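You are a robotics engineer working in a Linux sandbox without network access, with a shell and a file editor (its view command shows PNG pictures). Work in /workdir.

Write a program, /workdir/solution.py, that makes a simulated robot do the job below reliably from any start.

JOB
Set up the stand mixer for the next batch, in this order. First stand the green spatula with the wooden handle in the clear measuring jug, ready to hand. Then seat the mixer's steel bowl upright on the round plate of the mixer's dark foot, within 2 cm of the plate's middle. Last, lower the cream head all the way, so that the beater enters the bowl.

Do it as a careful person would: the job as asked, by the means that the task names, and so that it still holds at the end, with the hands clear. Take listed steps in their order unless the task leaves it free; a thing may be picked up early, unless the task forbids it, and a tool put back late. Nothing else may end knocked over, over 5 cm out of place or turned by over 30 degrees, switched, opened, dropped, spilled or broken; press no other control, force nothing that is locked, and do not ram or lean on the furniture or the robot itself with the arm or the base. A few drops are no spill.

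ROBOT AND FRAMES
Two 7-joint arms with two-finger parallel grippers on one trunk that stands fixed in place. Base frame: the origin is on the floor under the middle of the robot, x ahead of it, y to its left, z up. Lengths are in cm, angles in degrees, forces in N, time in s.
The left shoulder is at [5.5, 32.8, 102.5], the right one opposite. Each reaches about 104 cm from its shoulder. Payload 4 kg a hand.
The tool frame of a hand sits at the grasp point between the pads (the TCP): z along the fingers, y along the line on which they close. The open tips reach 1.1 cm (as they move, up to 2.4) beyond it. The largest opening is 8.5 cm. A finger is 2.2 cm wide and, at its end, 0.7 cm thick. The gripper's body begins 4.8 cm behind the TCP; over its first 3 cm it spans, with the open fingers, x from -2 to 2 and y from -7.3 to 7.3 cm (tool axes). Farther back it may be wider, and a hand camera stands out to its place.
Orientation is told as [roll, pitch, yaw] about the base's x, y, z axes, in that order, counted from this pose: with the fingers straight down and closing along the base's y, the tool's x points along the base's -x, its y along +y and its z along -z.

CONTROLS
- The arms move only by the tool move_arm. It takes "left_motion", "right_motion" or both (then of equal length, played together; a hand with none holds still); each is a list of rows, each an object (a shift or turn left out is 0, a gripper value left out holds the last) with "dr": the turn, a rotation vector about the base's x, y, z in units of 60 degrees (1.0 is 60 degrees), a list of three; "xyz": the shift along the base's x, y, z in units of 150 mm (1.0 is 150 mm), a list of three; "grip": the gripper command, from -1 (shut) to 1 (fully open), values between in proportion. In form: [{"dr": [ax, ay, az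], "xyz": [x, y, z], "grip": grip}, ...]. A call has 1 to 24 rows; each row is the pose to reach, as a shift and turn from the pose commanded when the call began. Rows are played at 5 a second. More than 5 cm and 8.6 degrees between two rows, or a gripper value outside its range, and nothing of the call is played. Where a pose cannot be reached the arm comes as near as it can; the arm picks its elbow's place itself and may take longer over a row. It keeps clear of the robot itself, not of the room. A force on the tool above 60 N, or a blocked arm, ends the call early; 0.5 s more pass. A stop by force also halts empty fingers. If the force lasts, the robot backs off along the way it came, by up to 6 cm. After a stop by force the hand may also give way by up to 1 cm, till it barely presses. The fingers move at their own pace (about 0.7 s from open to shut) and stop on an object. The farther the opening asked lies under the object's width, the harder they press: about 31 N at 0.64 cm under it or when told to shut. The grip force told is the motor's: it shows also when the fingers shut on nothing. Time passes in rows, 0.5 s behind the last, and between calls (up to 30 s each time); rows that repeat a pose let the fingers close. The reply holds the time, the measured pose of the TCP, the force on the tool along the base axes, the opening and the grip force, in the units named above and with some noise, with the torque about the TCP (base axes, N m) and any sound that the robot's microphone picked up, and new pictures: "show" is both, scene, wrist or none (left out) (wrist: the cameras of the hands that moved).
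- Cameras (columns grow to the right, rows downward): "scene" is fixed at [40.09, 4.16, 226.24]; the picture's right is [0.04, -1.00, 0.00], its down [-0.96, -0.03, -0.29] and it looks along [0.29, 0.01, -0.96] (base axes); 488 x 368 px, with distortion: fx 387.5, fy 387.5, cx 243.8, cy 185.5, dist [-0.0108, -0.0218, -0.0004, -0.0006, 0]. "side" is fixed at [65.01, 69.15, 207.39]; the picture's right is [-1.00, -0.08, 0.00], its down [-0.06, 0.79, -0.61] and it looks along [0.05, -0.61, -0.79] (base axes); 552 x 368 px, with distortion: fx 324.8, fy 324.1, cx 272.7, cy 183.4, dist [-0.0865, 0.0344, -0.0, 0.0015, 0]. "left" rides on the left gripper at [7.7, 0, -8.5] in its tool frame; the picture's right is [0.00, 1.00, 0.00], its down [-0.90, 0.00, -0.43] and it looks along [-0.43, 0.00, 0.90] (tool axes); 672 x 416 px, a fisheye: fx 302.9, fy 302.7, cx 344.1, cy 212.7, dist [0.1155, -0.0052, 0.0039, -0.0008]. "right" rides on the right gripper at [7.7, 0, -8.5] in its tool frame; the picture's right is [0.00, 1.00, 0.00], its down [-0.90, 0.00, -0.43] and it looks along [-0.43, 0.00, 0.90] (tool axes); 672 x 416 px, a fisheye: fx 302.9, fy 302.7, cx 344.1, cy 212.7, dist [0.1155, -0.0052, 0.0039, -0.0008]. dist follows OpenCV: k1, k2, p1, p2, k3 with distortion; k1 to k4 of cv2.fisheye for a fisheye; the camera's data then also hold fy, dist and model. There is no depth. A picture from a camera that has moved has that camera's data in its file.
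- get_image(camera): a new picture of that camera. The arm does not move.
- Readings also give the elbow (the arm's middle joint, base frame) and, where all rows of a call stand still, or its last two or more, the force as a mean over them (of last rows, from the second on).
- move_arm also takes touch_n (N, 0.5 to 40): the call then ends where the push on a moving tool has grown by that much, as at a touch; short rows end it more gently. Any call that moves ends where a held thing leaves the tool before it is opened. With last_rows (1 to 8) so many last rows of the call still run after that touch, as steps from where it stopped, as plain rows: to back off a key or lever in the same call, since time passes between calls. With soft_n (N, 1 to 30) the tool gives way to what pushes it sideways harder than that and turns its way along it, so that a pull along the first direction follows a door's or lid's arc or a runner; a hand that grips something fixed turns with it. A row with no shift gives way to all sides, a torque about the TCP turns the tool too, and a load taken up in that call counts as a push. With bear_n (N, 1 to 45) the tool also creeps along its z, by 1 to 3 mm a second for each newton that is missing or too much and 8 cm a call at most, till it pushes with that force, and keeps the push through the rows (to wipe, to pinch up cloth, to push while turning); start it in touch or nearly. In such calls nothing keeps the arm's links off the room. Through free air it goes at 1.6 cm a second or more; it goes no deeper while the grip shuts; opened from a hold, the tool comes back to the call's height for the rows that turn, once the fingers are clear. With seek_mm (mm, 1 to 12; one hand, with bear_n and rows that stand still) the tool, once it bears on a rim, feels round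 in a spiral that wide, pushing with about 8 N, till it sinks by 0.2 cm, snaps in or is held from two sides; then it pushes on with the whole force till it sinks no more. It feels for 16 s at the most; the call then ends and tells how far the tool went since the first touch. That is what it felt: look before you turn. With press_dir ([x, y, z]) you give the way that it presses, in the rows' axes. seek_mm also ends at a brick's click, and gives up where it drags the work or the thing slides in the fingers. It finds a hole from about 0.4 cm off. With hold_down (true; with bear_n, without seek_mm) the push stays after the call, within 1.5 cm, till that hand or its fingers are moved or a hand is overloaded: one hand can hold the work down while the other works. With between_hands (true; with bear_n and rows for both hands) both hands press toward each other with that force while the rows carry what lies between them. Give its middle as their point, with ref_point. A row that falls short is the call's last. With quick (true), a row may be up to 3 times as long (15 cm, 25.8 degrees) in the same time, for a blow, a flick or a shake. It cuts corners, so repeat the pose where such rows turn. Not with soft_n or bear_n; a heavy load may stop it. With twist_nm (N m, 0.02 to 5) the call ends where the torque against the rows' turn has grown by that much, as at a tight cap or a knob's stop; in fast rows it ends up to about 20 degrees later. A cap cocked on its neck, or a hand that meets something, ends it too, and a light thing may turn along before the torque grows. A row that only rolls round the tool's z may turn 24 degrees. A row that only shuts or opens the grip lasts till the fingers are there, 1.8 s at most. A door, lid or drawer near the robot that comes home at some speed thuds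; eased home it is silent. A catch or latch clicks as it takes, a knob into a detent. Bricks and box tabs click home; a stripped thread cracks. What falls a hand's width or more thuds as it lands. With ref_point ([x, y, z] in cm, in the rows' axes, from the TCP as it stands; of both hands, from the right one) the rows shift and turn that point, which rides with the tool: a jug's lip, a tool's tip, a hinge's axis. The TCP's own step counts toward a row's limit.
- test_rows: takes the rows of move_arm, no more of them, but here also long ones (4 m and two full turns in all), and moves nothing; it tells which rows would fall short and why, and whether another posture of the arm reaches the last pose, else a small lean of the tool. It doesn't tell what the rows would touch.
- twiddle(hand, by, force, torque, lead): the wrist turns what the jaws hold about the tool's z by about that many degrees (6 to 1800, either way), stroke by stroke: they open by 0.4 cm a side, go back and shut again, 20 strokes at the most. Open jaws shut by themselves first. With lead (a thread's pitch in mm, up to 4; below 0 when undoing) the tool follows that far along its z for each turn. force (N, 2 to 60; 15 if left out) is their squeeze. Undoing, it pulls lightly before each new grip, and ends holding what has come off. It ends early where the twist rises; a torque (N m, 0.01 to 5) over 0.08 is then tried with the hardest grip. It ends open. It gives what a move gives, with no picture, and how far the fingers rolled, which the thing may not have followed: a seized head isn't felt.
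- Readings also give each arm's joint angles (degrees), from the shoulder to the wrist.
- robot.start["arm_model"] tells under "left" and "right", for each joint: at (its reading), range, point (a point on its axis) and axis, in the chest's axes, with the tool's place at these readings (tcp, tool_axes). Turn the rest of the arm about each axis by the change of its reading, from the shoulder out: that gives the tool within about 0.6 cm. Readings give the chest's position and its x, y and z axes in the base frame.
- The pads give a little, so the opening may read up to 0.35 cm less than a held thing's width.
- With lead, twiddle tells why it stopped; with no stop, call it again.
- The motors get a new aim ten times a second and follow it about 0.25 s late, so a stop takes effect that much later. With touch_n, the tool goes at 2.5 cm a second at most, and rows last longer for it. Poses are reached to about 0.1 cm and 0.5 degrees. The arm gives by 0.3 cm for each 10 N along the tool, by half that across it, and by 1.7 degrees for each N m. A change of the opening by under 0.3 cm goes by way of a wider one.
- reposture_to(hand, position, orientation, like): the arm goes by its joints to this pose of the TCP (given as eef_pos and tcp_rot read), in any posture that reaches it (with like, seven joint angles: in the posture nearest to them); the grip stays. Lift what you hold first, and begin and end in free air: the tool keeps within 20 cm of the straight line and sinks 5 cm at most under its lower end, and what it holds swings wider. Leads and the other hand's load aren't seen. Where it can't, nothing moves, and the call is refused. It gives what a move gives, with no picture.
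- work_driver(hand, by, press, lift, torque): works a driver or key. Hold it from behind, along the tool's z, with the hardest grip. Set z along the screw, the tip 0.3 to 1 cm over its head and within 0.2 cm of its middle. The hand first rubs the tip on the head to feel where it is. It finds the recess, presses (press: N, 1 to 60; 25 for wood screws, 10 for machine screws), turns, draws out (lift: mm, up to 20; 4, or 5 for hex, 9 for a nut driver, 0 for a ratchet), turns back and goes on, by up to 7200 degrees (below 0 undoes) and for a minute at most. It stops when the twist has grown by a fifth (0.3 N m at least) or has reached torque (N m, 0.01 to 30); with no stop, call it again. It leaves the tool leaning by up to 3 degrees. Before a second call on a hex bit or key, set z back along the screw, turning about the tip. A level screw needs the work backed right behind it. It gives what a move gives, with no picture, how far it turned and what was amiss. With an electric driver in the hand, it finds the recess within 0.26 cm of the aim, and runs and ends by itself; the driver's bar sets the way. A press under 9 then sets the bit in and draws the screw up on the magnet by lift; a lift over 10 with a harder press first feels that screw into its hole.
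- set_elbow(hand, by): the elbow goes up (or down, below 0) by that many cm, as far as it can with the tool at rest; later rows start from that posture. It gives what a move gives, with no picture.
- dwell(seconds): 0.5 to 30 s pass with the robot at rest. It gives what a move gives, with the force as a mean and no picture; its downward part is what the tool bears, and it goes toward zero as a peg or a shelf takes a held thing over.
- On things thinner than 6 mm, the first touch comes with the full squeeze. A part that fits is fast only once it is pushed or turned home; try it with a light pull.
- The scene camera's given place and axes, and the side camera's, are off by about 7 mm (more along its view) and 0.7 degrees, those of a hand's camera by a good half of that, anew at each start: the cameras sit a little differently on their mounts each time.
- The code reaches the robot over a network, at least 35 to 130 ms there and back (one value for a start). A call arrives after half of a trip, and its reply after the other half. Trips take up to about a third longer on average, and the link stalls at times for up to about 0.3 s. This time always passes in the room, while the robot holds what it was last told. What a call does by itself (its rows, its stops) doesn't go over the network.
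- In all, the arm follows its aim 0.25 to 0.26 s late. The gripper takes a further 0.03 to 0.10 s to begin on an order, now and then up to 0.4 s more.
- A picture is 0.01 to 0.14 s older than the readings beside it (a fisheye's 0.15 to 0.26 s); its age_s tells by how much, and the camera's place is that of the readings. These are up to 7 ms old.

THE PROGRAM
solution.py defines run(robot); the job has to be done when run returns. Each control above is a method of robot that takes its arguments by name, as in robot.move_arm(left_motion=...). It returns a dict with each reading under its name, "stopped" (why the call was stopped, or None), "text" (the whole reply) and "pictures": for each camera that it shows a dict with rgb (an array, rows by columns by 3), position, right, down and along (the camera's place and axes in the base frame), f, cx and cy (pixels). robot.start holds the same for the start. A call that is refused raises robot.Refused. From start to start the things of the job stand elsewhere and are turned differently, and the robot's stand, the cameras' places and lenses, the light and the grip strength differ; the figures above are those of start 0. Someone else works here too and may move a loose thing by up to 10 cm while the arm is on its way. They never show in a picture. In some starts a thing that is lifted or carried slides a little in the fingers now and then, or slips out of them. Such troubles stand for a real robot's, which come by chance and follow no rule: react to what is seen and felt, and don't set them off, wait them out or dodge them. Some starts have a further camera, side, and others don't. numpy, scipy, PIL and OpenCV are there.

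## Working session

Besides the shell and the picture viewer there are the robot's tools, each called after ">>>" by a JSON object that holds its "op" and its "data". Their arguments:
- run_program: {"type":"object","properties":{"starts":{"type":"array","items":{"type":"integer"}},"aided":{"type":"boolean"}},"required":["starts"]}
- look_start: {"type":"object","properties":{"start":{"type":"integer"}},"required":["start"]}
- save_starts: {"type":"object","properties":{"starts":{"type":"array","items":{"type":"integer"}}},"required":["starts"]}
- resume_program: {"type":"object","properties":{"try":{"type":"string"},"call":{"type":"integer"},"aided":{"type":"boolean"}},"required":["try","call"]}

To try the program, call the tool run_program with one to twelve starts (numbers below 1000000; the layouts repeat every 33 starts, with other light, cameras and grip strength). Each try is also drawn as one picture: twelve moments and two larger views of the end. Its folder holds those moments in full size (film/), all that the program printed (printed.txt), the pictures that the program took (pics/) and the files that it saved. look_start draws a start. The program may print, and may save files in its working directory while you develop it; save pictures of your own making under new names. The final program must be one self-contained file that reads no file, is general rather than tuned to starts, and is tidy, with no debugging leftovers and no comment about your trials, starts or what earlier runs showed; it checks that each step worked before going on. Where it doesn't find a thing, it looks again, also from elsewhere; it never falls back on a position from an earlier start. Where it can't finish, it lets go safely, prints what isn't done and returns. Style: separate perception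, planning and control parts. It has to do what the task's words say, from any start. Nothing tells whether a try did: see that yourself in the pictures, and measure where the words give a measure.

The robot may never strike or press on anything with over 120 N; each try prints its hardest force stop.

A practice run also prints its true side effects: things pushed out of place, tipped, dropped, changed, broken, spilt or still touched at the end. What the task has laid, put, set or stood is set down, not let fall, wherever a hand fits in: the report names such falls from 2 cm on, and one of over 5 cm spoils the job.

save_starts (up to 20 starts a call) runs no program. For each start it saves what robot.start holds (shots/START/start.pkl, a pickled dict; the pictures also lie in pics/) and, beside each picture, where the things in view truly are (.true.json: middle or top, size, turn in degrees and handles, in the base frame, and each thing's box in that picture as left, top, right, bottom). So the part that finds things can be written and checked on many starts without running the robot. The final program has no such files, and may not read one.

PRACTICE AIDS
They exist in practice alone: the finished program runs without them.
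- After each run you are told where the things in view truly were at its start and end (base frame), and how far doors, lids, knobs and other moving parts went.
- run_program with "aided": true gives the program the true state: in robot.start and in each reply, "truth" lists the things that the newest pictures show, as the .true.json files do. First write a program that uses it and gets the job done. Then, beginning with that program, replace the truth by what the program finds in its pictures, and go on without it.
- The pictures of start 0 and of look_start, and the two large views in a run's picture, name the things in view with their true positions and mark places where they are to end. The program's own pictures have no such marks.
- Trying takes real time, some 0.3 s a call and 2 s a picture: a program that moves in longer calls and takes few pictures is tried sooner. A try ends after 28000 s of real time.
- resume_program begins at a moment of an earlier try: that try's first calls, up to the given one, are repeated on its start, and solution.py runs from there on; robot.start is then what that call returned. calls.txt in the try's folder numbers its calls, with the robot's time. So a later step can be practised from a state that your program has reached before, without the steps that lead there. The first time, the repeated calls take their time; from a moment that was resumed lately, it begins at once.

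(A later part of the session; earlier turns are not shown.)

```bash
cd /workdir; cat src/55_plans.py
```

```text
# ======================================================================================
# Planning: the moves of the job
# ======================================================================================

PINCH = 4.4         # the opening with which the fingers go over the handle or the rim
NARROW = 2.8        # the same in a tight spot, and for the bar on the head
SPATULA_LIFT = 5.5
NEAR_PLATE = 5.5
BOWL_LIFT = 7.5     # clears the mixer's foot and small clutter, yet passes under the raised beater


@dataclass
class Planner:
    """Plans for one arm from its present posture, amid the scene and the other arm."""
    arm: Arm
    posture: np.ndarray
    scene: Scene
    shoulders: np.ndarray
    other: np.ndarray       # balls that cover the other arm
    dead_ends: list         # postures that have led nowhere

    def space(self, opening=OPEN, load=None, touching=(), **changes):
        solids = obstacles(replace(self.scene, **changes), self.shoulders)
        return Space(self.arm, solids + [("arm", cluster(self.other + [0, 0, 0, 2]))], opening, load, touching)

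    def choose(self, legs, dislike, stay=False):
        return best_plan(self.posture, legs, dislike, stay, self.dead_ends)

    # ---- looking

    def view(self, target, eyes, dislike):
        """Put the hand's camera at one of the places `eyes`, with the target over the fingers."""
        index, aim, roll = grid(np.arange(len(eyes)), np.array([-4, 6, 16]) * DEG,
                                np.array([0, -35, 35]) * DEG)
        up = EZ + 0.3 * heading(bearing(target - self.arm.shoulder))
        camera = frame(eyes[index], target - eyes[index], up) @ about(EZ, roll)
        tool = camera @ about(EY, LENS_TILT - aim) @ shift(-LENS)
        return self.choose([Leg("view", tool, self.space())],
                           dislike[index] + 3 * np.abs(aim - 10 * DEG) + np.abs(roll))

    def overview(self, target, leftward=0):
        """Look at the target from over the own shoulder, out of the other arm's way."""
        ahead, aside, height = grid([18, 25, 32], [0, 6, 12], [32, 38, 44])
        eyes = (self.arm.shoulder + np.outer(ahead, heading(bearing(target - self.arm.shoulder)))
                + vec(0, aside * np.sign(self.arm.shoulder[1]) + leftward, height))
        return self.view(target, eyes, (np.abs(ahead - 32) + np.abs(aside - 6) + np.abs(height - 38)) / 10)

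    def close_view(self, name, target, distance, elevation, shun=()):
        """Look at a thing from about that distance and elevation, but not from shunned places."""
        side = bearing(self.arm.shoulder - target)
        far, high, turn = grid(distance * np.array([0.85, 1, 1.2, 1.45, 1.8]),
                               np.minimum(elevation + np.arange(-30, 21, 10) * DEG, 85 * DEG),
                               np.arange(-180, 180, 20) * DEG)
        rays = far[:, None] * (heading(side + turn) * np.cos(high)[:, None] + np.outer(np.sin(high), EZ))
        line = target + rays[:, None] * np.linspace(0.15, 1, 18)[:, None]
        sight = np.minimum.reduce([room(line) for solid, room in self.space().solids
                                   if solid not in ("worktop", "unseen", "beyond", name, name + " handle")])
        dislike = (4 * np.abs(np.log(far / distance)) + 3 * np.abs(high - elevation) + np.abs(turn) * np.cos(high)
                   + 6 * shortfall(sight.min(1), 6) + 15 * shortfall(sight, 12).mean(1))
        for place in shun:
            dislike += 6 * shortfall(norm(target + rays - place), 25)
        return self.view(target, target + rays, dislike)

    # ---- spatula

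    def landing_risk(self, points):
        """For places over the worktop: how badly a thing that slips there would land."""
        ground = points * [1, 1, 0] + EZ * (WORKTOP + 2)
        room = np.minimum.reduce([distance(ground) for name, distance in self.space(spatula=None).solids
                                  if name not in ("worktop", "arm")])
        return (shortfall(room, 10) + 3 * shortfall(carry(inv(self.scene.edge), ground)[..., 0], 16)
                + shortfall(80 - apart(points, self.arm.shoulder), 20) + (points[..., 2] - WORKTOP) / 30)

    def spatula_pinch(self, opening, tilt, roll, back, flip):
        """The legs that bring the fingers around the handle, `back` cm behind the middle, and their dislike."""
        lying = frame(origin(self.scene.spatula), self.scene.spatula[:3, 0], -EZ)
        corner = 1.1 * np.abs(np.sin(tilt)) + np.maximum(2.1 * np.abs(np.sin(roll)) - 0.2, 0)
        tips = shift(vec(SPATULA_MID - 0.15 - corner, 0, -back))
        square = frame(np.zeros(3), vec(np.cos(tilt), 0, np.sin(tilt)), -np.outer(flip, EZ))
        grasp = lying @ about(EZ, roll) @ tips @ square @ shift(-EZ * finger_reach(1.8))
        legs = [Leg("above", shift(EZ * 8) @ grasp, self.space(opening)),
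                Leg("grasp", grasp, self.space(opening, touching=("worktop", "spatula")), 3)]
        return legs, 3 * np.abs(tilt - 10 * DEG) + np.abs(back - 7) / 3 + 40 * roll ** 2 + 2 * (PINCH - opening)

    def spatula_legs(self, held, facing, lean, start=None, via=None):
        """The legs that stand the held spatula in the jug, and their dislike.

        From `start` it is turned upright on its way to `via`. Its blade is lowered to the jug's floor,
        its handle is leant against the rim, and the hand draws back."""
        toward = heading(facing) * np.sign(lean)[:, None]
        tip = origin(self.scene.jug) + EZ * JUG_FLOOR - toward * 0.8
        upright = frame(tip, heading(facing) * held[:, 2:3, 2], -EZ) @ shift(-SPATULA_TIP)
        over, down = shift(EZ * (JUG_HEIGHT + 3.5)) @ upright, upright @ inv(held)
        leant = shift(tip) @ spin(np.cross(EZ, heading(facing)) * lean[:, None]) @ shift(-tip) @ down
        load = placed(held, SPATULA_BALLS)
        free, inside = (self.space(1.8, load, touching, spatula=None) for touching in ((), ("worktop", "jug")))
        in_the_way = shortfall(apart(tip + toward * 10, carry(self.scene.mixer, -EX * 18)), 25)
        legs, dislike = [], 0.3 * (lean < 0) + 2 * (np.abs(lean) < 15 * DEG) + 6 * in_the_way
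        if start is not None:
            turned = shift((via - origin(over)) * [1, 1, 0]) @ over
            way = [between(start, turned, part) for part in np.arange(1, 9) / 8]
            way += [between(turned, over, part) for part in np.arange(1, 4) / 4]
            legs = [Leg(f"way {step}", pose @ inv(held), free) for step, pose in enumerate(way)]
            dislike = (dislike + 4 * self.landing_risk(origin(np.array(way))).mean(0)
                       + (apart(origin(start), via) + apart(via, tip)) / 25)
        return legs + [Leg("above", over @ inv(held), free), Leg("down", down, inside, 5), Leg("leant", leant, inside, 3),
                       Leg("clear", shift(EZ * 2) @ leant @ shift(-EZ * 9), self.space(PINCH + 1.5, spatula=None), 3)
                       ], dislike

    def spatula_vias(self):
        start, jug = origin(self.scene.spatula), origin(self.scene.jug)
        part, x, y = grid([0.1, 0.55], [-8, 0, 8], [-8, 0, 8])
        return start + np.outer(part, jug - start) + vec(x, y, 0)

    def spatula_pick(self, stay=False):
        """Pinch the handle from above, best so that the arm can go straight on to the jug.

        In a tight or far spot any grip will do, to lay the spatula somewhere better."""
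        vias = self.spatula_vias()
        tilt, back, facing, via = grid(np.array([10, 0, 20]) * DEG, [7, 8.5], np.arange(0, 360, 20) * DEG,
                                       np.arange(0, len(vias), 2))
        legs, dislike = self.spatula_pinch(PINCH, tilt, 0 * tilt, back, np.ones(len(tilt)))
        onward, toil = self.spatula_legs(inv(legs[1].goal) @ self.scene.spatula, facing, np.full(len(tilt), 20 * DEG),
                                         shift(EZ * SPATULA_LIFT) @ self.scene.spatula, vias[via])
        lift = Leg("lift", shift(EZ * SPATULA_LIFT) @ legs[1].goal, legs[0].space)
        plans = [self.choose(legs + [lift] + [replace(leg, name="then " + leg.name) for leg in onward], dislike + toil, stay)]
        for opening, rolls in ((PINCH, [0]), (NARROW, [0, -8, 8, -16, 16, -24, 24])):
            if min(map(cost_of, plans)) > 16:
                tilt, roll, back, flip = grid(np.radians([10, 0, 20, 35, -15, -30, -45]), np.radians(rolls),
                                              [7, 8.5, 5.5, 10.5, 3, 0.5, -2], [1, -1])
                legs, dislike = self.spatula_pinch(opening, tilt, roll, back, flip)
                stands = (back + 12 * tilt > 8.4) & (tilt >= 0) & (flip > 0)
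                plans.append(self.choose(legs, dislike + np.where(stands, 13, 23), stay))
        return min(plans, key=cost_of)

    def spatula_carry(self, held):
        """Go straight on from the present posture to the jug, over places where a slip would do least harm."""
        vias = self.spatula_vias()
        facing, lean, via = grid(np.arange(0, 360, 10) * DEG, np.radians([20, -20]), np.arange(len(vias)))
        return self.choose(*self.spatula_legs(np.tile(held, (len(via), 1, 1)), facing, lean, self.scene.spatula,
                                              vias[via]), stay=True)

    def spatula_stand(self, held, stay=False):
        facing, lean = grid(np.arange(0, 360, 10) * DEG, np.radians([20, -20, 10, -10]))
        return self.choose(*self.spatula_legs(np.tile(held, (len(lean), 1, 1)), facing, lean), stay)

    def spatula_draw_in(self, held):
        """Carry the spatula low to a roomy spot, where it can be laid down."""
        x, y, turn = grid(np.arange(-18, 19, 3), np.arange(-18, 19, 3), np.arange(-60, 61, 20) * DEG)
        spatula = self.scene.spatula
        lying = frame(vec(spatula[0, 3] + x, spatula[1, 3] + y, WORKTOP + SPATULA_MID), EZ * spatula[2, 2],
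                      heading(yaw_of(spatula) + turn))
        down, load = lying @ inv(held), placed(held, SPATULA_BALLS)
        legs = [Leg("aside", shift(EZ * SPATULA_LIFT) @ down, self.space(1.8, load, spatula=None)),
                Leg("down", down, self.space(1.8, load, ("worktop",), spatula=None))]
        risk = self.landing_risk(carry(lying, np.outer([-11, -5, 0, 5, 11], EX))).mean(1)
        usual_grasp = self.spatula_pinch(PINCH, *np.array([[10 * DEG], [0], [7], [1]]))[0][1].goal
        room = self.space(PINCH, spatula=None).hand_gaps(lying @ inv(spatula) @ usual_grasp)[:, 2]
        return self.choose(legs, 10 * risk + 8 * shortfall(room, 2.5) + np.hypot(x, y) / 10 - 4 * np.abs(turn), stay=True)

    # ---- bowl

    def bowl_way(self, start):
        """Evenly spaced places through which the bowl goes up to the plate, clear of things and of the edge."""
        plate = origin(self.scene.mixer)
        places = np.vstack([start, plate + vec(*grid(*[np.arange(-70, 71, 2)] * 2), 0)])
        places[:, 2] = WORKTOP + BOWL_LIFT + BOWL_HEIGHT - 4
        room = np.minimum.reduce([distance(places) - BOWL_RADIUS for name, distance in self.space(bowl=None).solids
                                  if name not in ("worktop", "foot", "beater", "arm")])
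        inland = carry(inv(self.scene.edge), places)[:, 0]
        toll = 1 + 5 * shortfall(room, 8) + 10 * shortfall(room, 3) + 4 * shortfall(inland, 10)
        a, b = cKDTree(places).query_pairs(5, output_type="ndarray").T
        graph = coo_matrix(((toll[a] + toll[b]) * apart(places[a], places[b]), (a, b)), (len(places), len(places)))
        lengths, before = dijkstra(graph, directed=False, indices=0, return_predecessors=True)
        route = places[traced(before, np.where(apart(places, plate) < NEAR_PLATE - 1, lengths, np.inf).argmin())]
        run = np.r_[0, np.cumsum(apart(route[1:], route[:-1]))]
        return vec(*(np.interp(np.linspace(0, run[-1], 13), run, axis) for axis in route.T))

    def bowl_legs(self, held, turn, righting=1.0, haste=1.5):
        """The legs that take the held bowl onto the plate, and the hand away.

        The bowl travels as it hangs, which the grip bears best, and is righted just over the plate.
        With more `haste`, it is done with its turn earlier on the way."""
        bowl, plate = self.scene.bowl, origin(self.scene.mixer)
        start = carry(bowl, BOWL_MIDDLE)
        sag = difference(np.eye(4), about(EZ, -yaw_of(bowl)) @ bowl)[1]
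        carrying = self.space(0.6, placed(held, BOWL_BALLS), ("worktop", "foot"), bowl=None)

        def tool(place, part, height, hanging=1.0):
            return (standing(*place[:2], yaw_of(bowl) + turn * part, height) @ about(sag, hanging)
                    @ shift(-BOWL_MIDDLE) @ inv(held))
        legs = []
        if apart(start, plate) > NEAR_PLATE:
            legs = [Leg(f"way {step}", tool(place, np.minimum(haste * step / 12, 1), BOWL_LIFT), carrying)
                    for step, place in enumerate(self.bowl_way(start))]
        seated = tool(plate, 1, PLATE_TOP, 1 - righting)
        return legs + [Leg("over", shift(EZ * 1.5) @ seated, carrying, 2), Leg("seated", seated, carrying),
                       Leg("clear", shift(EZ * 2.5) @ seated @ shift(-EZ * 5), self.space(PINCH, bowl=None), 3)]

    def rim_pinch(self, spot, tilt, flip):
        """The legs that bring the fingers around the rim, the bowl's pose in the tool frame, and their dislike.

        The steeper the fingers stand, the deeper they reach and the better they bear the bowl."""
        bowl, tangent = self.scene.bowl, heading(spot + np.pi / 2) * flip[:, None]
        along = tangent * np.sin(tilt)[:, None] - np.outer(np.cos(tilt), EZ)
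        depth = 5.3 * np.cos(tilt) - 2 * np.abs(np.sin(tilt)) - 0.25     # the palm stays just off the rim
        pads = heading(spot) * (BOWL_RADIUS - 0.1) + np.outer(BOWL_HEIGHT - depth, EZ)
        held = inv(frame(pads - 0.5 * along, along, tangent))
        legs = [Leg("above", bowl @ shift(EZ * 3) @ inv(held) @ shift(-EZ * 5), self.space(PINCH)),
                Leg("grasp", bowl @ inv(held), self.space(PINCH, touching=("bowl",)), 3)]
        return legs, held, 1.6 * np.maximum(3.9 - depth, 0) ** 2

    def bowl_pick(self, stay=False):
        """Pinch the rim aslant, so that the same grip can set the bowl down under the raised beater."""
        spot, tilt, flip, turn = grid(np.arange(45, 316, 15) * DEG, np.radians([-30, 30, -37, 37, -45, 45]),
                                      [-1, 1], np.arange(-160, 161, 20) * DEG)
        legs, held, dislike = self.rim_pinch(spot, tilt, flip)
        return self.choose(legs + self.bowl_legs(held, turn), dislike + 0.8 * np.abs(turn), stay)

    def bowl_raise(self, stay=False):
        """Pinch the rim of a tipped bowl, best where it is highest, so that the hand can turn it upright."""
        spot, tilt, flip = grid(np.arange(0, 360, 15) * DEG, np.arange(-56, 57, 14) * DEG, [-1, 1])
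        legs, held, dislike = self.rim_pinch(spot, tilt, flip)
        upright = shift(EZ * 2.5) @ righted(self.scene.bowl) @ inv(held)
        legs += [Leg("upright", upright, self.space(0.6, bowl=None), 4),
                 Leg("clear", upright @ shift(-EZ * 5), self.space(PINCH, bowl=None))]
        return self.choose(legs, dislike + 3 - 4 * heading(spot) @ self.scene.bowl[2, :3], stay)

    def bowl_seat(self, held, righting):
        """Go on from the present posture with the bowl as it lies in the hand."""
        turn, share, haste = grid(np.arange(-170, 171, 10) * DEG, [1, 0.5, 0], [1.5, 1, 3])
        legs = self.bowl_legs(np.tile(held, (len(turn), 1, 1)), turn, share * righting, haste)
        return self.choose(legs, 0.8 * np.abs(turn) + 2 * (1 - share) + 0.1 * np.abs(haste - 1.5), stay=True)

    # ---- either of them

    def put_back(self, hold, stay=False):
        """Set the held thing down at its home. A spatula that has swung in the fingers is righted as far as may be."""
        balls, share = LOADS[hold.name], np.linspace(1 if hold.name == "spatula" else 0, 0, 6)
        load = placed(hold.held, balls)
        tool = between(hold.home @ inv(hold.gripped), hold.home @ inv(hold.held), share[:, None])
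        tool = shift(carry(hold.home, balls[0, :3]) - carry(tool, load[0, :3])) @ tool
        down = shift(np.outer(underside(hold.home, balls) - underside(tool, load) + 1, EZ)) @ tool
        height = np.clip(underside(hold.pose, balls) - underside(down, load), 2, BOWL_LIFT)
        over, low = (self.space(hold.hand.opening, load, touching, **{hold.name: None})
                     for touching in (("worktop",), ("worktop", "foot")))
        return self.choose([Leg("over", shift(np.outer(height, EZ)) @ down, over), Leg("low", down, low)],
                           10 * (share[0] - share), stay)

    # ---- head

    def head_pull(self, stay=False):
        """Grip the bar on the head's nose and follow its arc to the stop."""
        mixer, raised = self.scene.mixer, self.scene.head_angle
        first, last, skew, flip = grid(np.radians([10, 18, 25, 33, 40, 55, 70]), np.radians([0, 12, 25, 40, 55]),
                                       np.arange(-60, 61, 10) * DEG, [-1, 1])

        def tool(angle, back=1.0):
            pitch = last + (first - last) * angle / HEAD_RAISED
            square = frame(np.zeros(3), vec(np.cos(pitch), 0, -np.sin(pitch)), np.outer(flip, EY))
            bar = carry(head_pose(np.eye(4), angle), BAR)
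            return mixer @ shift(bar) @ square @ about(EY, skew) @ shift(-EZ * back)
        around = ("bar",)
        arc = {f"arc {step}": angle for step, angle in enumerate(np.linspace(raised, 0, 11)[1:])} | {"beyond": -4 * DEG}
        legs = [Leg("above", tool(raised, 9), self.space(NARROW)),
                Leg("grasp", tool(raised), self.space(NARROW, touching=around), 3),
                *(Leg(name, tool(angle), self.space(1.1, touching=around, head_angle=angle)) for name, angle in arc.items()),
                Leg("clear", tool(0, 9), self.space(NARROW, touching=around, head_angle=0), 3)]
        dislike = 1.5 * (np.abs(first - 40 * DEG) + np.abs(last - 12 * DEG)) + 2 * skew ** 2
        return self.choose(legs, dislike, stay)
```

```bash
cd /workdir; cat src/36_eyes.py; cat src/60_control.py
```

```text
# ======================================================================================
# Perception: keeping track of the things
# ======================================================================================

SEARCHES = {"mixer": (pattern_votes, 5), "bag": (pattern_votes, 10), "spatula": (spatula_votes, 3),
            "bowl": (ring_votes, 3), "jug": (ring_votes, 3)}       # who names candidates, and how many
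LEAST_VOTE = {"mixer": 0.1, "bag": 0.3, "spatula": 0.4, "bowl": 0.3, "jug": 0.42}
LEAST_SUPPORT = {"mixer": 0.25, "bag": 0.17, "spatula": 0.2, "bowl": 0.21, "jug": 0.14}
TILTED = np.array([2, 2, 2, 10 * DEG, 10 * DEG, 10 * DEG])
GRIP_PLAY = {"spatula": [1.5, 0.1, 0.5, 1.5 * DEG, 8 * DEG, 1.5 * DEG],       # in the tool frame
             "bowl": [0.7, 0.3, 0.7, 5 * DEG, 5 * DEG, 5 * DEG]}
SLIPS = {"spatula": [(EX * slide, EY * swing)
                     for slide in (0, -2, 2, -4, 4) for swing in (0, -10, 10, -25, 25, -40, 40)],
         "bowl": [(-EZ * slide, vec(-sag, swing, 0))
                  for slide, sags in ((0, (0, 10)), (1.7, (0, 12)), (3.4, (0, 12, 26, 40, 52)))
                  for sag in sags for swing in (0, -13, 13, -27, 27, -42, 42) if sag + abs(swing) < 70]}
CLEAR_SUPPORT = 0.42
WITHIN_REACH = vec(-20, -125, WORKTOP), vec(115, 125, WORKTOP)


def around(place, reach=20):
    return place - vec(reach, reach, 0), place + vec(reach, reach, 0)


def slipped(pose, tool, move, turn):
    """The pose of a held thing after a shift and a turn, in degrees, about the fingertips.

    Their z axis is the thing's own, and their y axis runs across the pads toward the thing's middle."""
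    tips = carry(tool, EZ * finger_reach(0))
    inward = tool[:3, 1] * np.copysign(1, tool[:3, 1] @ (origin(pose) - tips))
    axes = frame(tips, pose[:3, 2], np.cross(inward, pose[:3, 2]))
    return axes @ spin(np.radians(turn)) @ shift(move) @ inv(axes) @ pose


class Eyes:
    """Turns views into knowledge of the scene."""

    def __init__(self):
        self.belief, self.edge = Belief.initial(), None

    def scene(self):
        things = {name: self.belief.poses.get(name) for name in MODELS}
        return Scene(head_angle=self.belief.head_angle, edge=self.edge, **things)

    @staticmethod
    def focus(views):
        """A first guess at the middle of the workplace: where the scene camera is aimed."""
        eye = next(view.nominal for view in views if view.camera == "scene")
        return origin(eye) + eye[:3, 2] * (WORKTOP + 10 - eye[2, 3]) / eye[2, 2]

    def put(self, name, pose, spread=TILTED / 2):
        self.belief = self.belief.placing(name, pose, spread)

    def votes(self, name, views, low, high):
        belief, (voter, count) = self.belief, SEARCHES[name]
        votes = voter(belief, name, views, low, high, count)
        if name == "bowl" and "mixer" in belief.poses:
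            votes += voter(belief, name, views, *around(origin(belief.poses["mixer"]), 12), 1, PLATE_TOP)
        if name == "bowl" and name in belief.poses:
            votes = [(pose @ about(EZ, yaw_of(belief.poses[name])), vote) for pose, vote in votes]
        return votes

    def fit_anew(self, name, pose, views):
        level = abs(pose[2, 2]) > 0.9995 and pose[2, 3] < WORKTOP + 1
        return self.belief.placing(name, pose, LOOSE if level else TILTED).fitted(name, views)

    def best_fit(self, name, views, votes, least_vote=0.0):
        """The belief with the thing at that one of the voted poses which the views bear out best, and its support."""
        best = 0, 0, self.belief
        for pose, vote in votes:
            if vote > least_vote:
                fit = self.fit_anew(name, pose, views)
                support = fit.support(name, views)
                best = max(best, (vote * support, support, fit), key=lambda entry: entry[0])
        return best[2], best[1]

    def follow(self, name, views, region):
        """Search the region for the thing. One that is known is only refined, unless it shows better elsewhere."""
        fit, support = self.best_fit(name, views, self.votes(name, views, *region), LEAST_VOTE[name])
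        if name in self.belief.poses:
            kept = self.belief.loosened(name).fitted(name, views)
            if kept.surprise > 5:       # it has been moved, which must not be blamed on the cameras
                kept = self.fit_anew(name, kept.poses[name], views)
            kept_support = kept.support(name, views)
            if kept_support > 0.8 * support:
                return kept, kept_support
        return fit, support

    def accept(self, name, fit, support):
        """Take on the fit if the views bear it out well enough; returns whether they do."""
        if support > LEAST_SUPPORT[name]:
            self.belief = fit
        return support > LEAST_SUPPORT[name]

    def find(self, name, views):
        fits = [self.follow(name, views, WITHIN_REACH)]
        if name == "bowl" and name in self.belief.poses and fits[0][1] < CLEAR_SUPPORT:
            votes = propped_votes(self.belief, views, origin(self.belief.poses[name]), 6)
            fits.append(self.best_fit(name, views, votes))
        fit, support = max(fits, key=lambda entry: entry[1])
        found = self.accept(name, fit, 0.72 * support)      # a wide search meets more look-alikes
        if found and name == "spatula":
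            self.settle_spatula(views)
        return found

    def settle_spatula(self, views):
        """Pictures tell heights poorly, so a spatula that seems to lie nearly flat is taken to do so."""
        spatula = self.belief.poses["spatula"]
        if carry(spatula, np.outer([-1, 1], SPATULA_TIP))[:, 2].max() < WORKTOP + SPATULA_MID + 1.3:
            flat = standing(*origin(spatula)[:2], yaw_of(spatula), SPATULA_MID)
            self.belief = self.belief.placing("spatula", flat).fitted("spatula", views)

    def track(self, name, views):
        return self.accept(name, *self.follow(name, views, around(origin(self.belief.poses[name]))))

    def stays(self, name, views):
        """Whether views that are too poor to refine the thing's pose show it where it was."""
        place = origin(self.belief.poses[name])
        fit, support = self.follow(name, views, around(place))
        return support > 0.6 * LEAST_SUPPORT[name] and apart(origin(fit.poses[name]), place) < 2

    def spot_jug(self, views, place):
        """Find the jug in close views of this place, which leave little doubt."""
        votes = self.votes("jug", views, *around(place))
        return self.accept("jug", *self.best_fit("jug", views, votes, 1.5 * LEAST_VOTE["jug"]))

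    def map_room(self, views):
        """Find the worktop's front edge and the tall paper bag, which the arms have to mind.

        Till it is seen, the bowl's handle is taken to be on the side that is hidden from the robot."""
        self.edge = front_edge(self.belief, views)
        self.find("bag", views)
        bowl = self.belief.poses["bowl"]
        self.put("bowl", bowl @ about(EZ, yaw_of(self.edge) - yaw_of(bowl)), LOOSE)

    def jug_places(self, views):
        """Places on the worktop where the jug seems to stand, the likeliest first."""
        found = []
        for pose, vote in ring_votes(self.belief, "jug", views, *WITHIN_REACH, 14):
            if carry(inv(self.edge), origin(pose))[0] > 2:
                fit = self.belief.placing("jug", pose).fitted("jug", views)
                found.append((vote * fit.support("jug", views), origin(fit.poses["jug"])))
        return [place for _, place in sorted(found, key=lambda entry: -entry[0])[:4]]

    def see_bowl_handle(self, views):
        """Turn the bowl to where its handle shows; in doubt it stays as it was."""
        turn = TURNS[(handle_votes(self.belief, views) - 0.5 * np.abs(np.sin(TURNS / 2))).argmax()]
        self.put("bowl", self.belief.poses["bowl"] @ about(EZ, turn), LOOSE)
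        self.belief = self.belief.fitted("bowl", views)

    def in_hand(self, name, pose, tool, views):
        """The pose of a held thing, which may have slid or sagged from the given one; None if it doesn't show.

        Large slips are tried only while no small one is clearly borne out."""
        best = 0, None
        for move, turn in sorted(SLIPS[name], key=lambda slip: np.hypot(norm(slip[0]) * 5, norm(slip[1]))):
            if np.hypot(norm(move) * 5, norm(turn)) > 16 and best[0] > CLEAR_SUPPORT:
                break
            fit = self.belief.placing(name, slipped(pose, tool, move, turn), GRIP_PLAY[name], tool).fitted(name, views)
            support = fit.support(name, views)
            if support > 1.1 * best[0]:
                best = support, fit
        return self.belief.poses[name] if self.accept(name, best[1], best[0]) else None

    def see_head(self, views):
        """Find the angle at which the views bear out the head's outline best."""
        def support(angle):
            return replace(self.belief, head_angle=angle).support("mixer", views, FIRST_HEAD_PIECE)
        rough = max(np.arange(0, 51, 2.5) * DEG, key=support)
        angle = max(np.clip(rough + np.arange(-2, 2.1, 0.5) * DEG, 0, HEAD_RAISED), key=support)
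        self.belief = replace(self.belief, head_angle=angle)


# ======================================================================================
# Control
# ======================================================================================

class Trouble(Exception):
    """A step didn't go as planned; the job may try it again."""


class Hand:
    """One arm of the robot: its latest readings, and its moves."""

    FINGERS_DOWN = about(EY, np.pi)     # the tool's pose at roll, pitch and yaw 0
    ROW_SHIFT, ROW_TURN, HOP = 3.0, 6 * DEG, 30 * DEG

    def __init__(self, robot, name, readings):
        self.robot, self.name, self.readings = robot, name, readings
        self.arm = Arm(robot.start, name)

    def reading(self, key):
        return np.array(self.readings[f"{self.name}_{key}"], float)

    @property
    def tool(self):
        turn = Rotation.from_euler("xyz", self.reading("tcp_rot"), degrees=True)
        return shift(self.reading("eef_pos")) @ spin(turn.as_rotvec()) @ self.FINGERS_DOWN

    @property
    def posture(self):
        return np.radians(self.reading("joint angles"))

    @property
    def opening(self):
        return float(self.reading("opening"))

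    @property
    def balls(self):
        return self.arm.balls(self.posture, self.opening)

    def play(self, rows, **options):
        """Send rows of move_arm; returns why the call was stopped, or None."""
        self.readings.update(self.robot.move_arm(**{self.name + "_motion": rows}, **options))
        return self.readings["stopped"]

    def grip(self, opening):
        self.play([{"grip": float(np.clip(2 * opening / OPEN - 1, -1, 1))}])

    def feel(self, poses, touch, pace=1.0):
        """Go straight from pose to pose till the push grows by `touch` N; returns whether it did."""
        way = []
        for start, goal in zip([self.tool] + poses, poses):
            move, rotvec = difference(start, goal)
            count = int(max(norm(move) / self.ROW_SHIFT, norm(rotvec) / self.ROW_TURN) / pace) + 1
            way += [between(start, goal, step / count) for step in range(1, count + 1)]
        for first in range(0, len(way), 24):
            moves, rotvecs = difference(self.tool, np.array(way[first:first + 24]))
            rows = [{"xyz": (move / 15).tolist(), "dr": (rotvec / (60 * DEG)).tolist()}
                    for move, rotvec in zip(moves, rotvecs)]
            stopped = self.play(rows, **({"touch_n": touch} if touch else {}))
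            if stopped and "as much as was asked" in stopped:
                return True
            if stopped:
                raise Trouble(f"the {self.name} arm stopped: {stopped}")
        return False

    def glide(self, poses, touch=5.0, pace=1.0):
        """Go straight from pose to pose through free air."""
        if self.feel(poses, touch, pace):
            raise Trouble(f"the {self.name} hand touched something on its way")
        if norm(origin(self.tool) - origin(poses[-1])) > 1.5:
            raise Trouble(f"the {self.name} hand fell short of its goal")

    def hop(self, posture, splits=2):
        """Go by the joints to a nearby posture, in smaller hops or by rows where that is refused."""
        tool = self.arm.forward(posture[None])[0][0]
        with warnings.catch_warnings(action="ignore"):
            turn = Rotation.from_matrix((tool @ self.FINGERS_DOWN)[:3, :3]).as_euler("xyz", degrees=True)
        try:
            self.readings.update(self.robot.reposture_to(hand=self.name, position=origin(tool).tolist(),
                                                         orientation=turn.tolist(),
                                                         like=np.degrees(posture).tolist()))
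        except self.robot.Refused:
            if not splits:
                return self.glide([tool], touch=None)
            self.hop((self.posture + posture) / 2, splits - 1)
            return self.hop(posture, splits - 1)
        if self.readings["stopped"]:
            raise Trouble(f"the {self.name} arm stopped: {self.readings['stopped']}")

    def travel(self, route):
        for start, goal in zip(route, route[1:]):
            count = int(np.abs(goal - start).max() / self.HOP) + 1
            for posture in np.linspace(start, goal, count + 1)[1:]:
                self.hop(posture)


class Rig:
    """The robot's two hands and its cameras."""

    def __init__(self, robot):
        self.robot, readings = robot, dict(robot.start)
        self.hands = [Hand(robot, name, readings) for name in HANDS]
        self.shoulders = np.array([hand.arm.shoulder for hand in self.hands])
        self.fixed_cameras = [camera for camera in robot.start["pictures"] if camera not in HANDS]

    def other(self, hand):
        return self.hands[hand is self.hands[0]]

    def view(self, camera, picture):
        own = [hand.opening for hand in self.hands if hand.name == camera]
        return View(camera, picture, np.vstack([hand.balls for hand in self.hands if hand.name != camera]), *own)

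    def first_views(self):
        return [self.view(camera, picture) for camera, picture in self.robot.start["pictures"].items()]

    def look(self, *hands, fixed=False):
        """New views from these hands' cameras and, if asked, from the fixed ones."""
        cameras = [hand.name for hand in hands] + (self.fixed_cameras if fixed else [])
        return [self.view(camera, self.robot.get_image(camera=camera)["pictures"][camera]) for camera in cameras]
```

```bash
cd /workdir; cat dev/det.sh; cat dev/logs.py; cat dev/why_lib.py; cat dev/w1.py; cat dev/build.sh; ls dev
```

```text
#!/bin/bash
sed 's/move_arm stopped: stopped in row \([0-9]*\) (\([a-z]*\) hand): the force on the tool changed by as much.*/touch row \1 \2/; s/  */ /g; s/\[ /[/g' $1/detail.txt | cut -c1-170
exec(open('/workdir/dev/lib.py').read()); exec(open('/workdir/dev/vis.py').read())
class Run:
    def __init__(s,name):
        s.name=name; s.raw,s.notes=pickle.load(open(f'data/{name}.pkl','rb')); s.cache={}
    def view(s,i):
        if i not in s.cache:
            r=s.raw[i]; p=dict(r['picture']); p['rgb']=cv2.imdecode(np.frombuffer(p['png'],np.uint8),1)
            if len(s.cache)>14: s.cache.pop(next(iter(s.cache)))
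            s.cache[i]=View(r['camera'],p,r['balls'],*r['own']); s.cache[i].number=i
        return s.cache[i]
    def img(s,i): return cv2.imdecode(np.frombuffer(s.raw[i]['picture']['png'],np.uint8),1)[:,:,::-1].copy()
def all_runs(pat='*'): return sorted(os.path.basename(f)[:-4] for f in glob.glob(f'data/{pat}.pkl'))
def eyes_at(note):
    kw=note[3]; e=Eyes(); e.belief=Belief(dict(kw['belief'][0]),kw['belief'][1],kw['belief'][2]); e.edge=kw['edge']; return e
def crop_at(view,belief,p,rad,size=330,names=None,text=''):
    im=draw(view,belief,names,1.,mask=False) if names else np.asarray(view.picture['rgb'])[:,:,::-1].copy(); eye=belief.eye(view); c=view.project(carry(inv(eye),p)); R=min(rad*view.picture['f']/norm(origin(eye)-p),260)
    k=size/2/R; M=np.array([[k,0,size/2-k*c[0]],[0,k,size/2-k*c[1]]]); im=cv2.warpAffine(im,M,(size,size),flags=cv2.INTER_CUBIC); cv2.putText(im,text,(2,12),0,.45,(0,0,255),1)
    return im,lambda q:view.project(carry(inv(eye),q))*k+M[:,2]
import sys; __name__='x'
import builtins; exec(open('/workdir/dev/logs.py').read())
from collections import Counter
LAST=[]
_bp=best_plan
def best_plan(posture,legs,dislike,stay,dead):
    r=_bp(posture,legs,dislike,stay,dead); LAST.append((posture,legs,dislike,stay,r)); return r
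def explain(posture,legs,dislike,stay,r):
    arm=legs[0].space.arm; n=len(dislike)
    ok=np.logical_and.reduce([arm.reaches(l.goal) for l in legs]); pick=np.flatnonzero(ok)
    if stay:
        here=np.repeat(arm.forward(posture[None])[0],n,0); legs=[Leg('here',here,Space(arm,[])),replace(legs[0],steps=4)]+legs[1:]
    builtins.print('   ',arm.hand,[l.name for l in legs][-3:],'stay' if stay else '', 'n',n,'reach',len(pick),'plan',r and round(r.cost,1),end=' ')
    if not len(pick): builtins.print(); return
    pick=pick[:1500]; worst={}
    for si,(tool,space) in enumerate(stations(legs,pick)):
        for s in space.solids:
            g=replace(space,solids=[s]).hand_gaps(tool,pick)
            for k,part in enumerate(('pad','load','hand')): worst[s[0],part,si]=np.minimum(worst.get((s[0],part,si),99),g[:,k])
    keys=list(worst); M=np.array([worst[k] for k in keys]); best=np.argsort(-M.min(0))
    builtins.print('free',(M.min(0)>0).sum(),'best',[(pick[b].item(),round(M[:,b].min().item(),1),keys[M[:,b].argmin()]) for b in best[:3]])
    good=pick[M.min(0)>0][:60]
    if len(good) and not r:
        q=arm.seeds(legs[0].goal[good],10) if not stay else np.tile(posture,(len(good),1,1)); g=np.repeat(good,q.shape[1]); q,arr=arm.solve(q.reshape(-1,7),legs[0].goal[g],14); why=Counter(); alive=arr.copy(); why['noik']=int((~arr).sum())
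        for i,(tool,space) in enumerate(stations(legs,g)):
            q,arr=arm.solve(q,tool,3); pts=arm.forward(q)[1]; why['ik',i]+=int((alive&~arr).sum()); alive&=arr
            for s in space.solids:
                bad=replace(space,solids=[s]).link_gap(pts)<=0; why[s[0]]+=int((alive&bad).sum()); alive&=~bad
        builtins.print('        ',+why,'alive',alive.sum())

def planner_at(run,note,hand):
    r=Run(run); e=eyes_at(note); s=int(run.split('start')[1])%33; st=start_of(s)
    raw=r.raw[note[1][0]]; arms={h:Arm(st,h) for h in HANDS}; other=[h for h in HANDS if h!=hand][0]
    return Planner(arms[hand],raw['q'][hand],e.scene(),np.array([a.shoulder for a in arms.values()]),arms[other].balls(raw['q'][other],OPEN),[])
exec(open('/workdir/dev/why_lib.py').read())
for run,vn,hand in (('020_start45',54,'left'),('019_start36',50,'left'),('023_start34',56,'left')):
    r=Run(run); i=[k for k,n in enumerate(r.notes) if n[0]=='in_hand bowl' and n[1][0]==vn][0]
    note=r.notes[i]; e=eyes_at(note); views=[r.view(j) for j in note[1]]
    name,pose,tool=note[3]['args']; p=e.in_hand(name,pose,tool,views)
    hand=min(HANDS,key=lambda h:norm(origin(r.raw[vn]['tools'][h])-origin(tool)))
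    P=planner_at(run,note,hand); P.scene=replace(P.scene,bowl=p); LAST.clear()
    plan=P.bowl_seat(inv(tool)@p,1); print(run,hand,'tilt of fingers',np.arccos(-(inv(p)@tool)[2,2])/DEG,plan and plan.cost)
    for x in LAST: explain(*x)
#!/bin/bash
cd /workdir
case $1 in
 log) (cat src/*.py dev/truth.py dev/logger.py; echo "NO_SIDE=False"; cat dev/watch.py) > solution.py;;
 noside) (cat src/*.py dev/truth.py dev/logger.py; echo "NO_SIDE=True"; cat dev/watch.py) > solution.py;;
 *) cat src/*.py > solution.py;;
esac
[ -n "$2" ] && cat $2 >> solution.py
python3 -c "import ast;ast.parse(open('solution.py').read())" && wc -l solution.py
aided.py
b1.py
b2.py
b3.py
bag.py
base.py
build.sh
cal.py
cam.py
crop.py
det.sh
ex1.py
ex2.py
ex3.py
ex4.py
ex5.py
ex6.py
ex7.py
f1.py
g1.py
g2.py
g3.py
g4.py
h1.py
h2.py
h3.py
h4.py
h5.py
h6.py
h7.py
h8.py
handle_set.pkl
j1.py
j2.py
j3.py
j4.py
j5.py
j6.py
j7.py
j8.py
jug_set.pkl
k1.py
k2.py
kin0.py
lib.py
logger.py
logs.py
m0.png
m1.png
m2.png
m3.png
m_scene.png
m_side.png
mont.py
mv.py
o1.py
p1.py
q1.py
q2.py
r1.py
r2.py
r3.py
r4.py
r5.py
r6.py
r7.py
replay.py
res.py
room.py
s1.py
s2.py
s3.py
s4.py
s5.py
s6.py
s7.py
s8.py
s9.py
shallow.py
show.py
sim.py
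simall.sh
summ.py
t.png
t1.py
t2.png
t2.py
t3.png
t3.py
tile.py
tipped.pkl
truth.py
v1.py
v2.py
vis.py
w1.py
watch.py
why.py
why_lib.py
```

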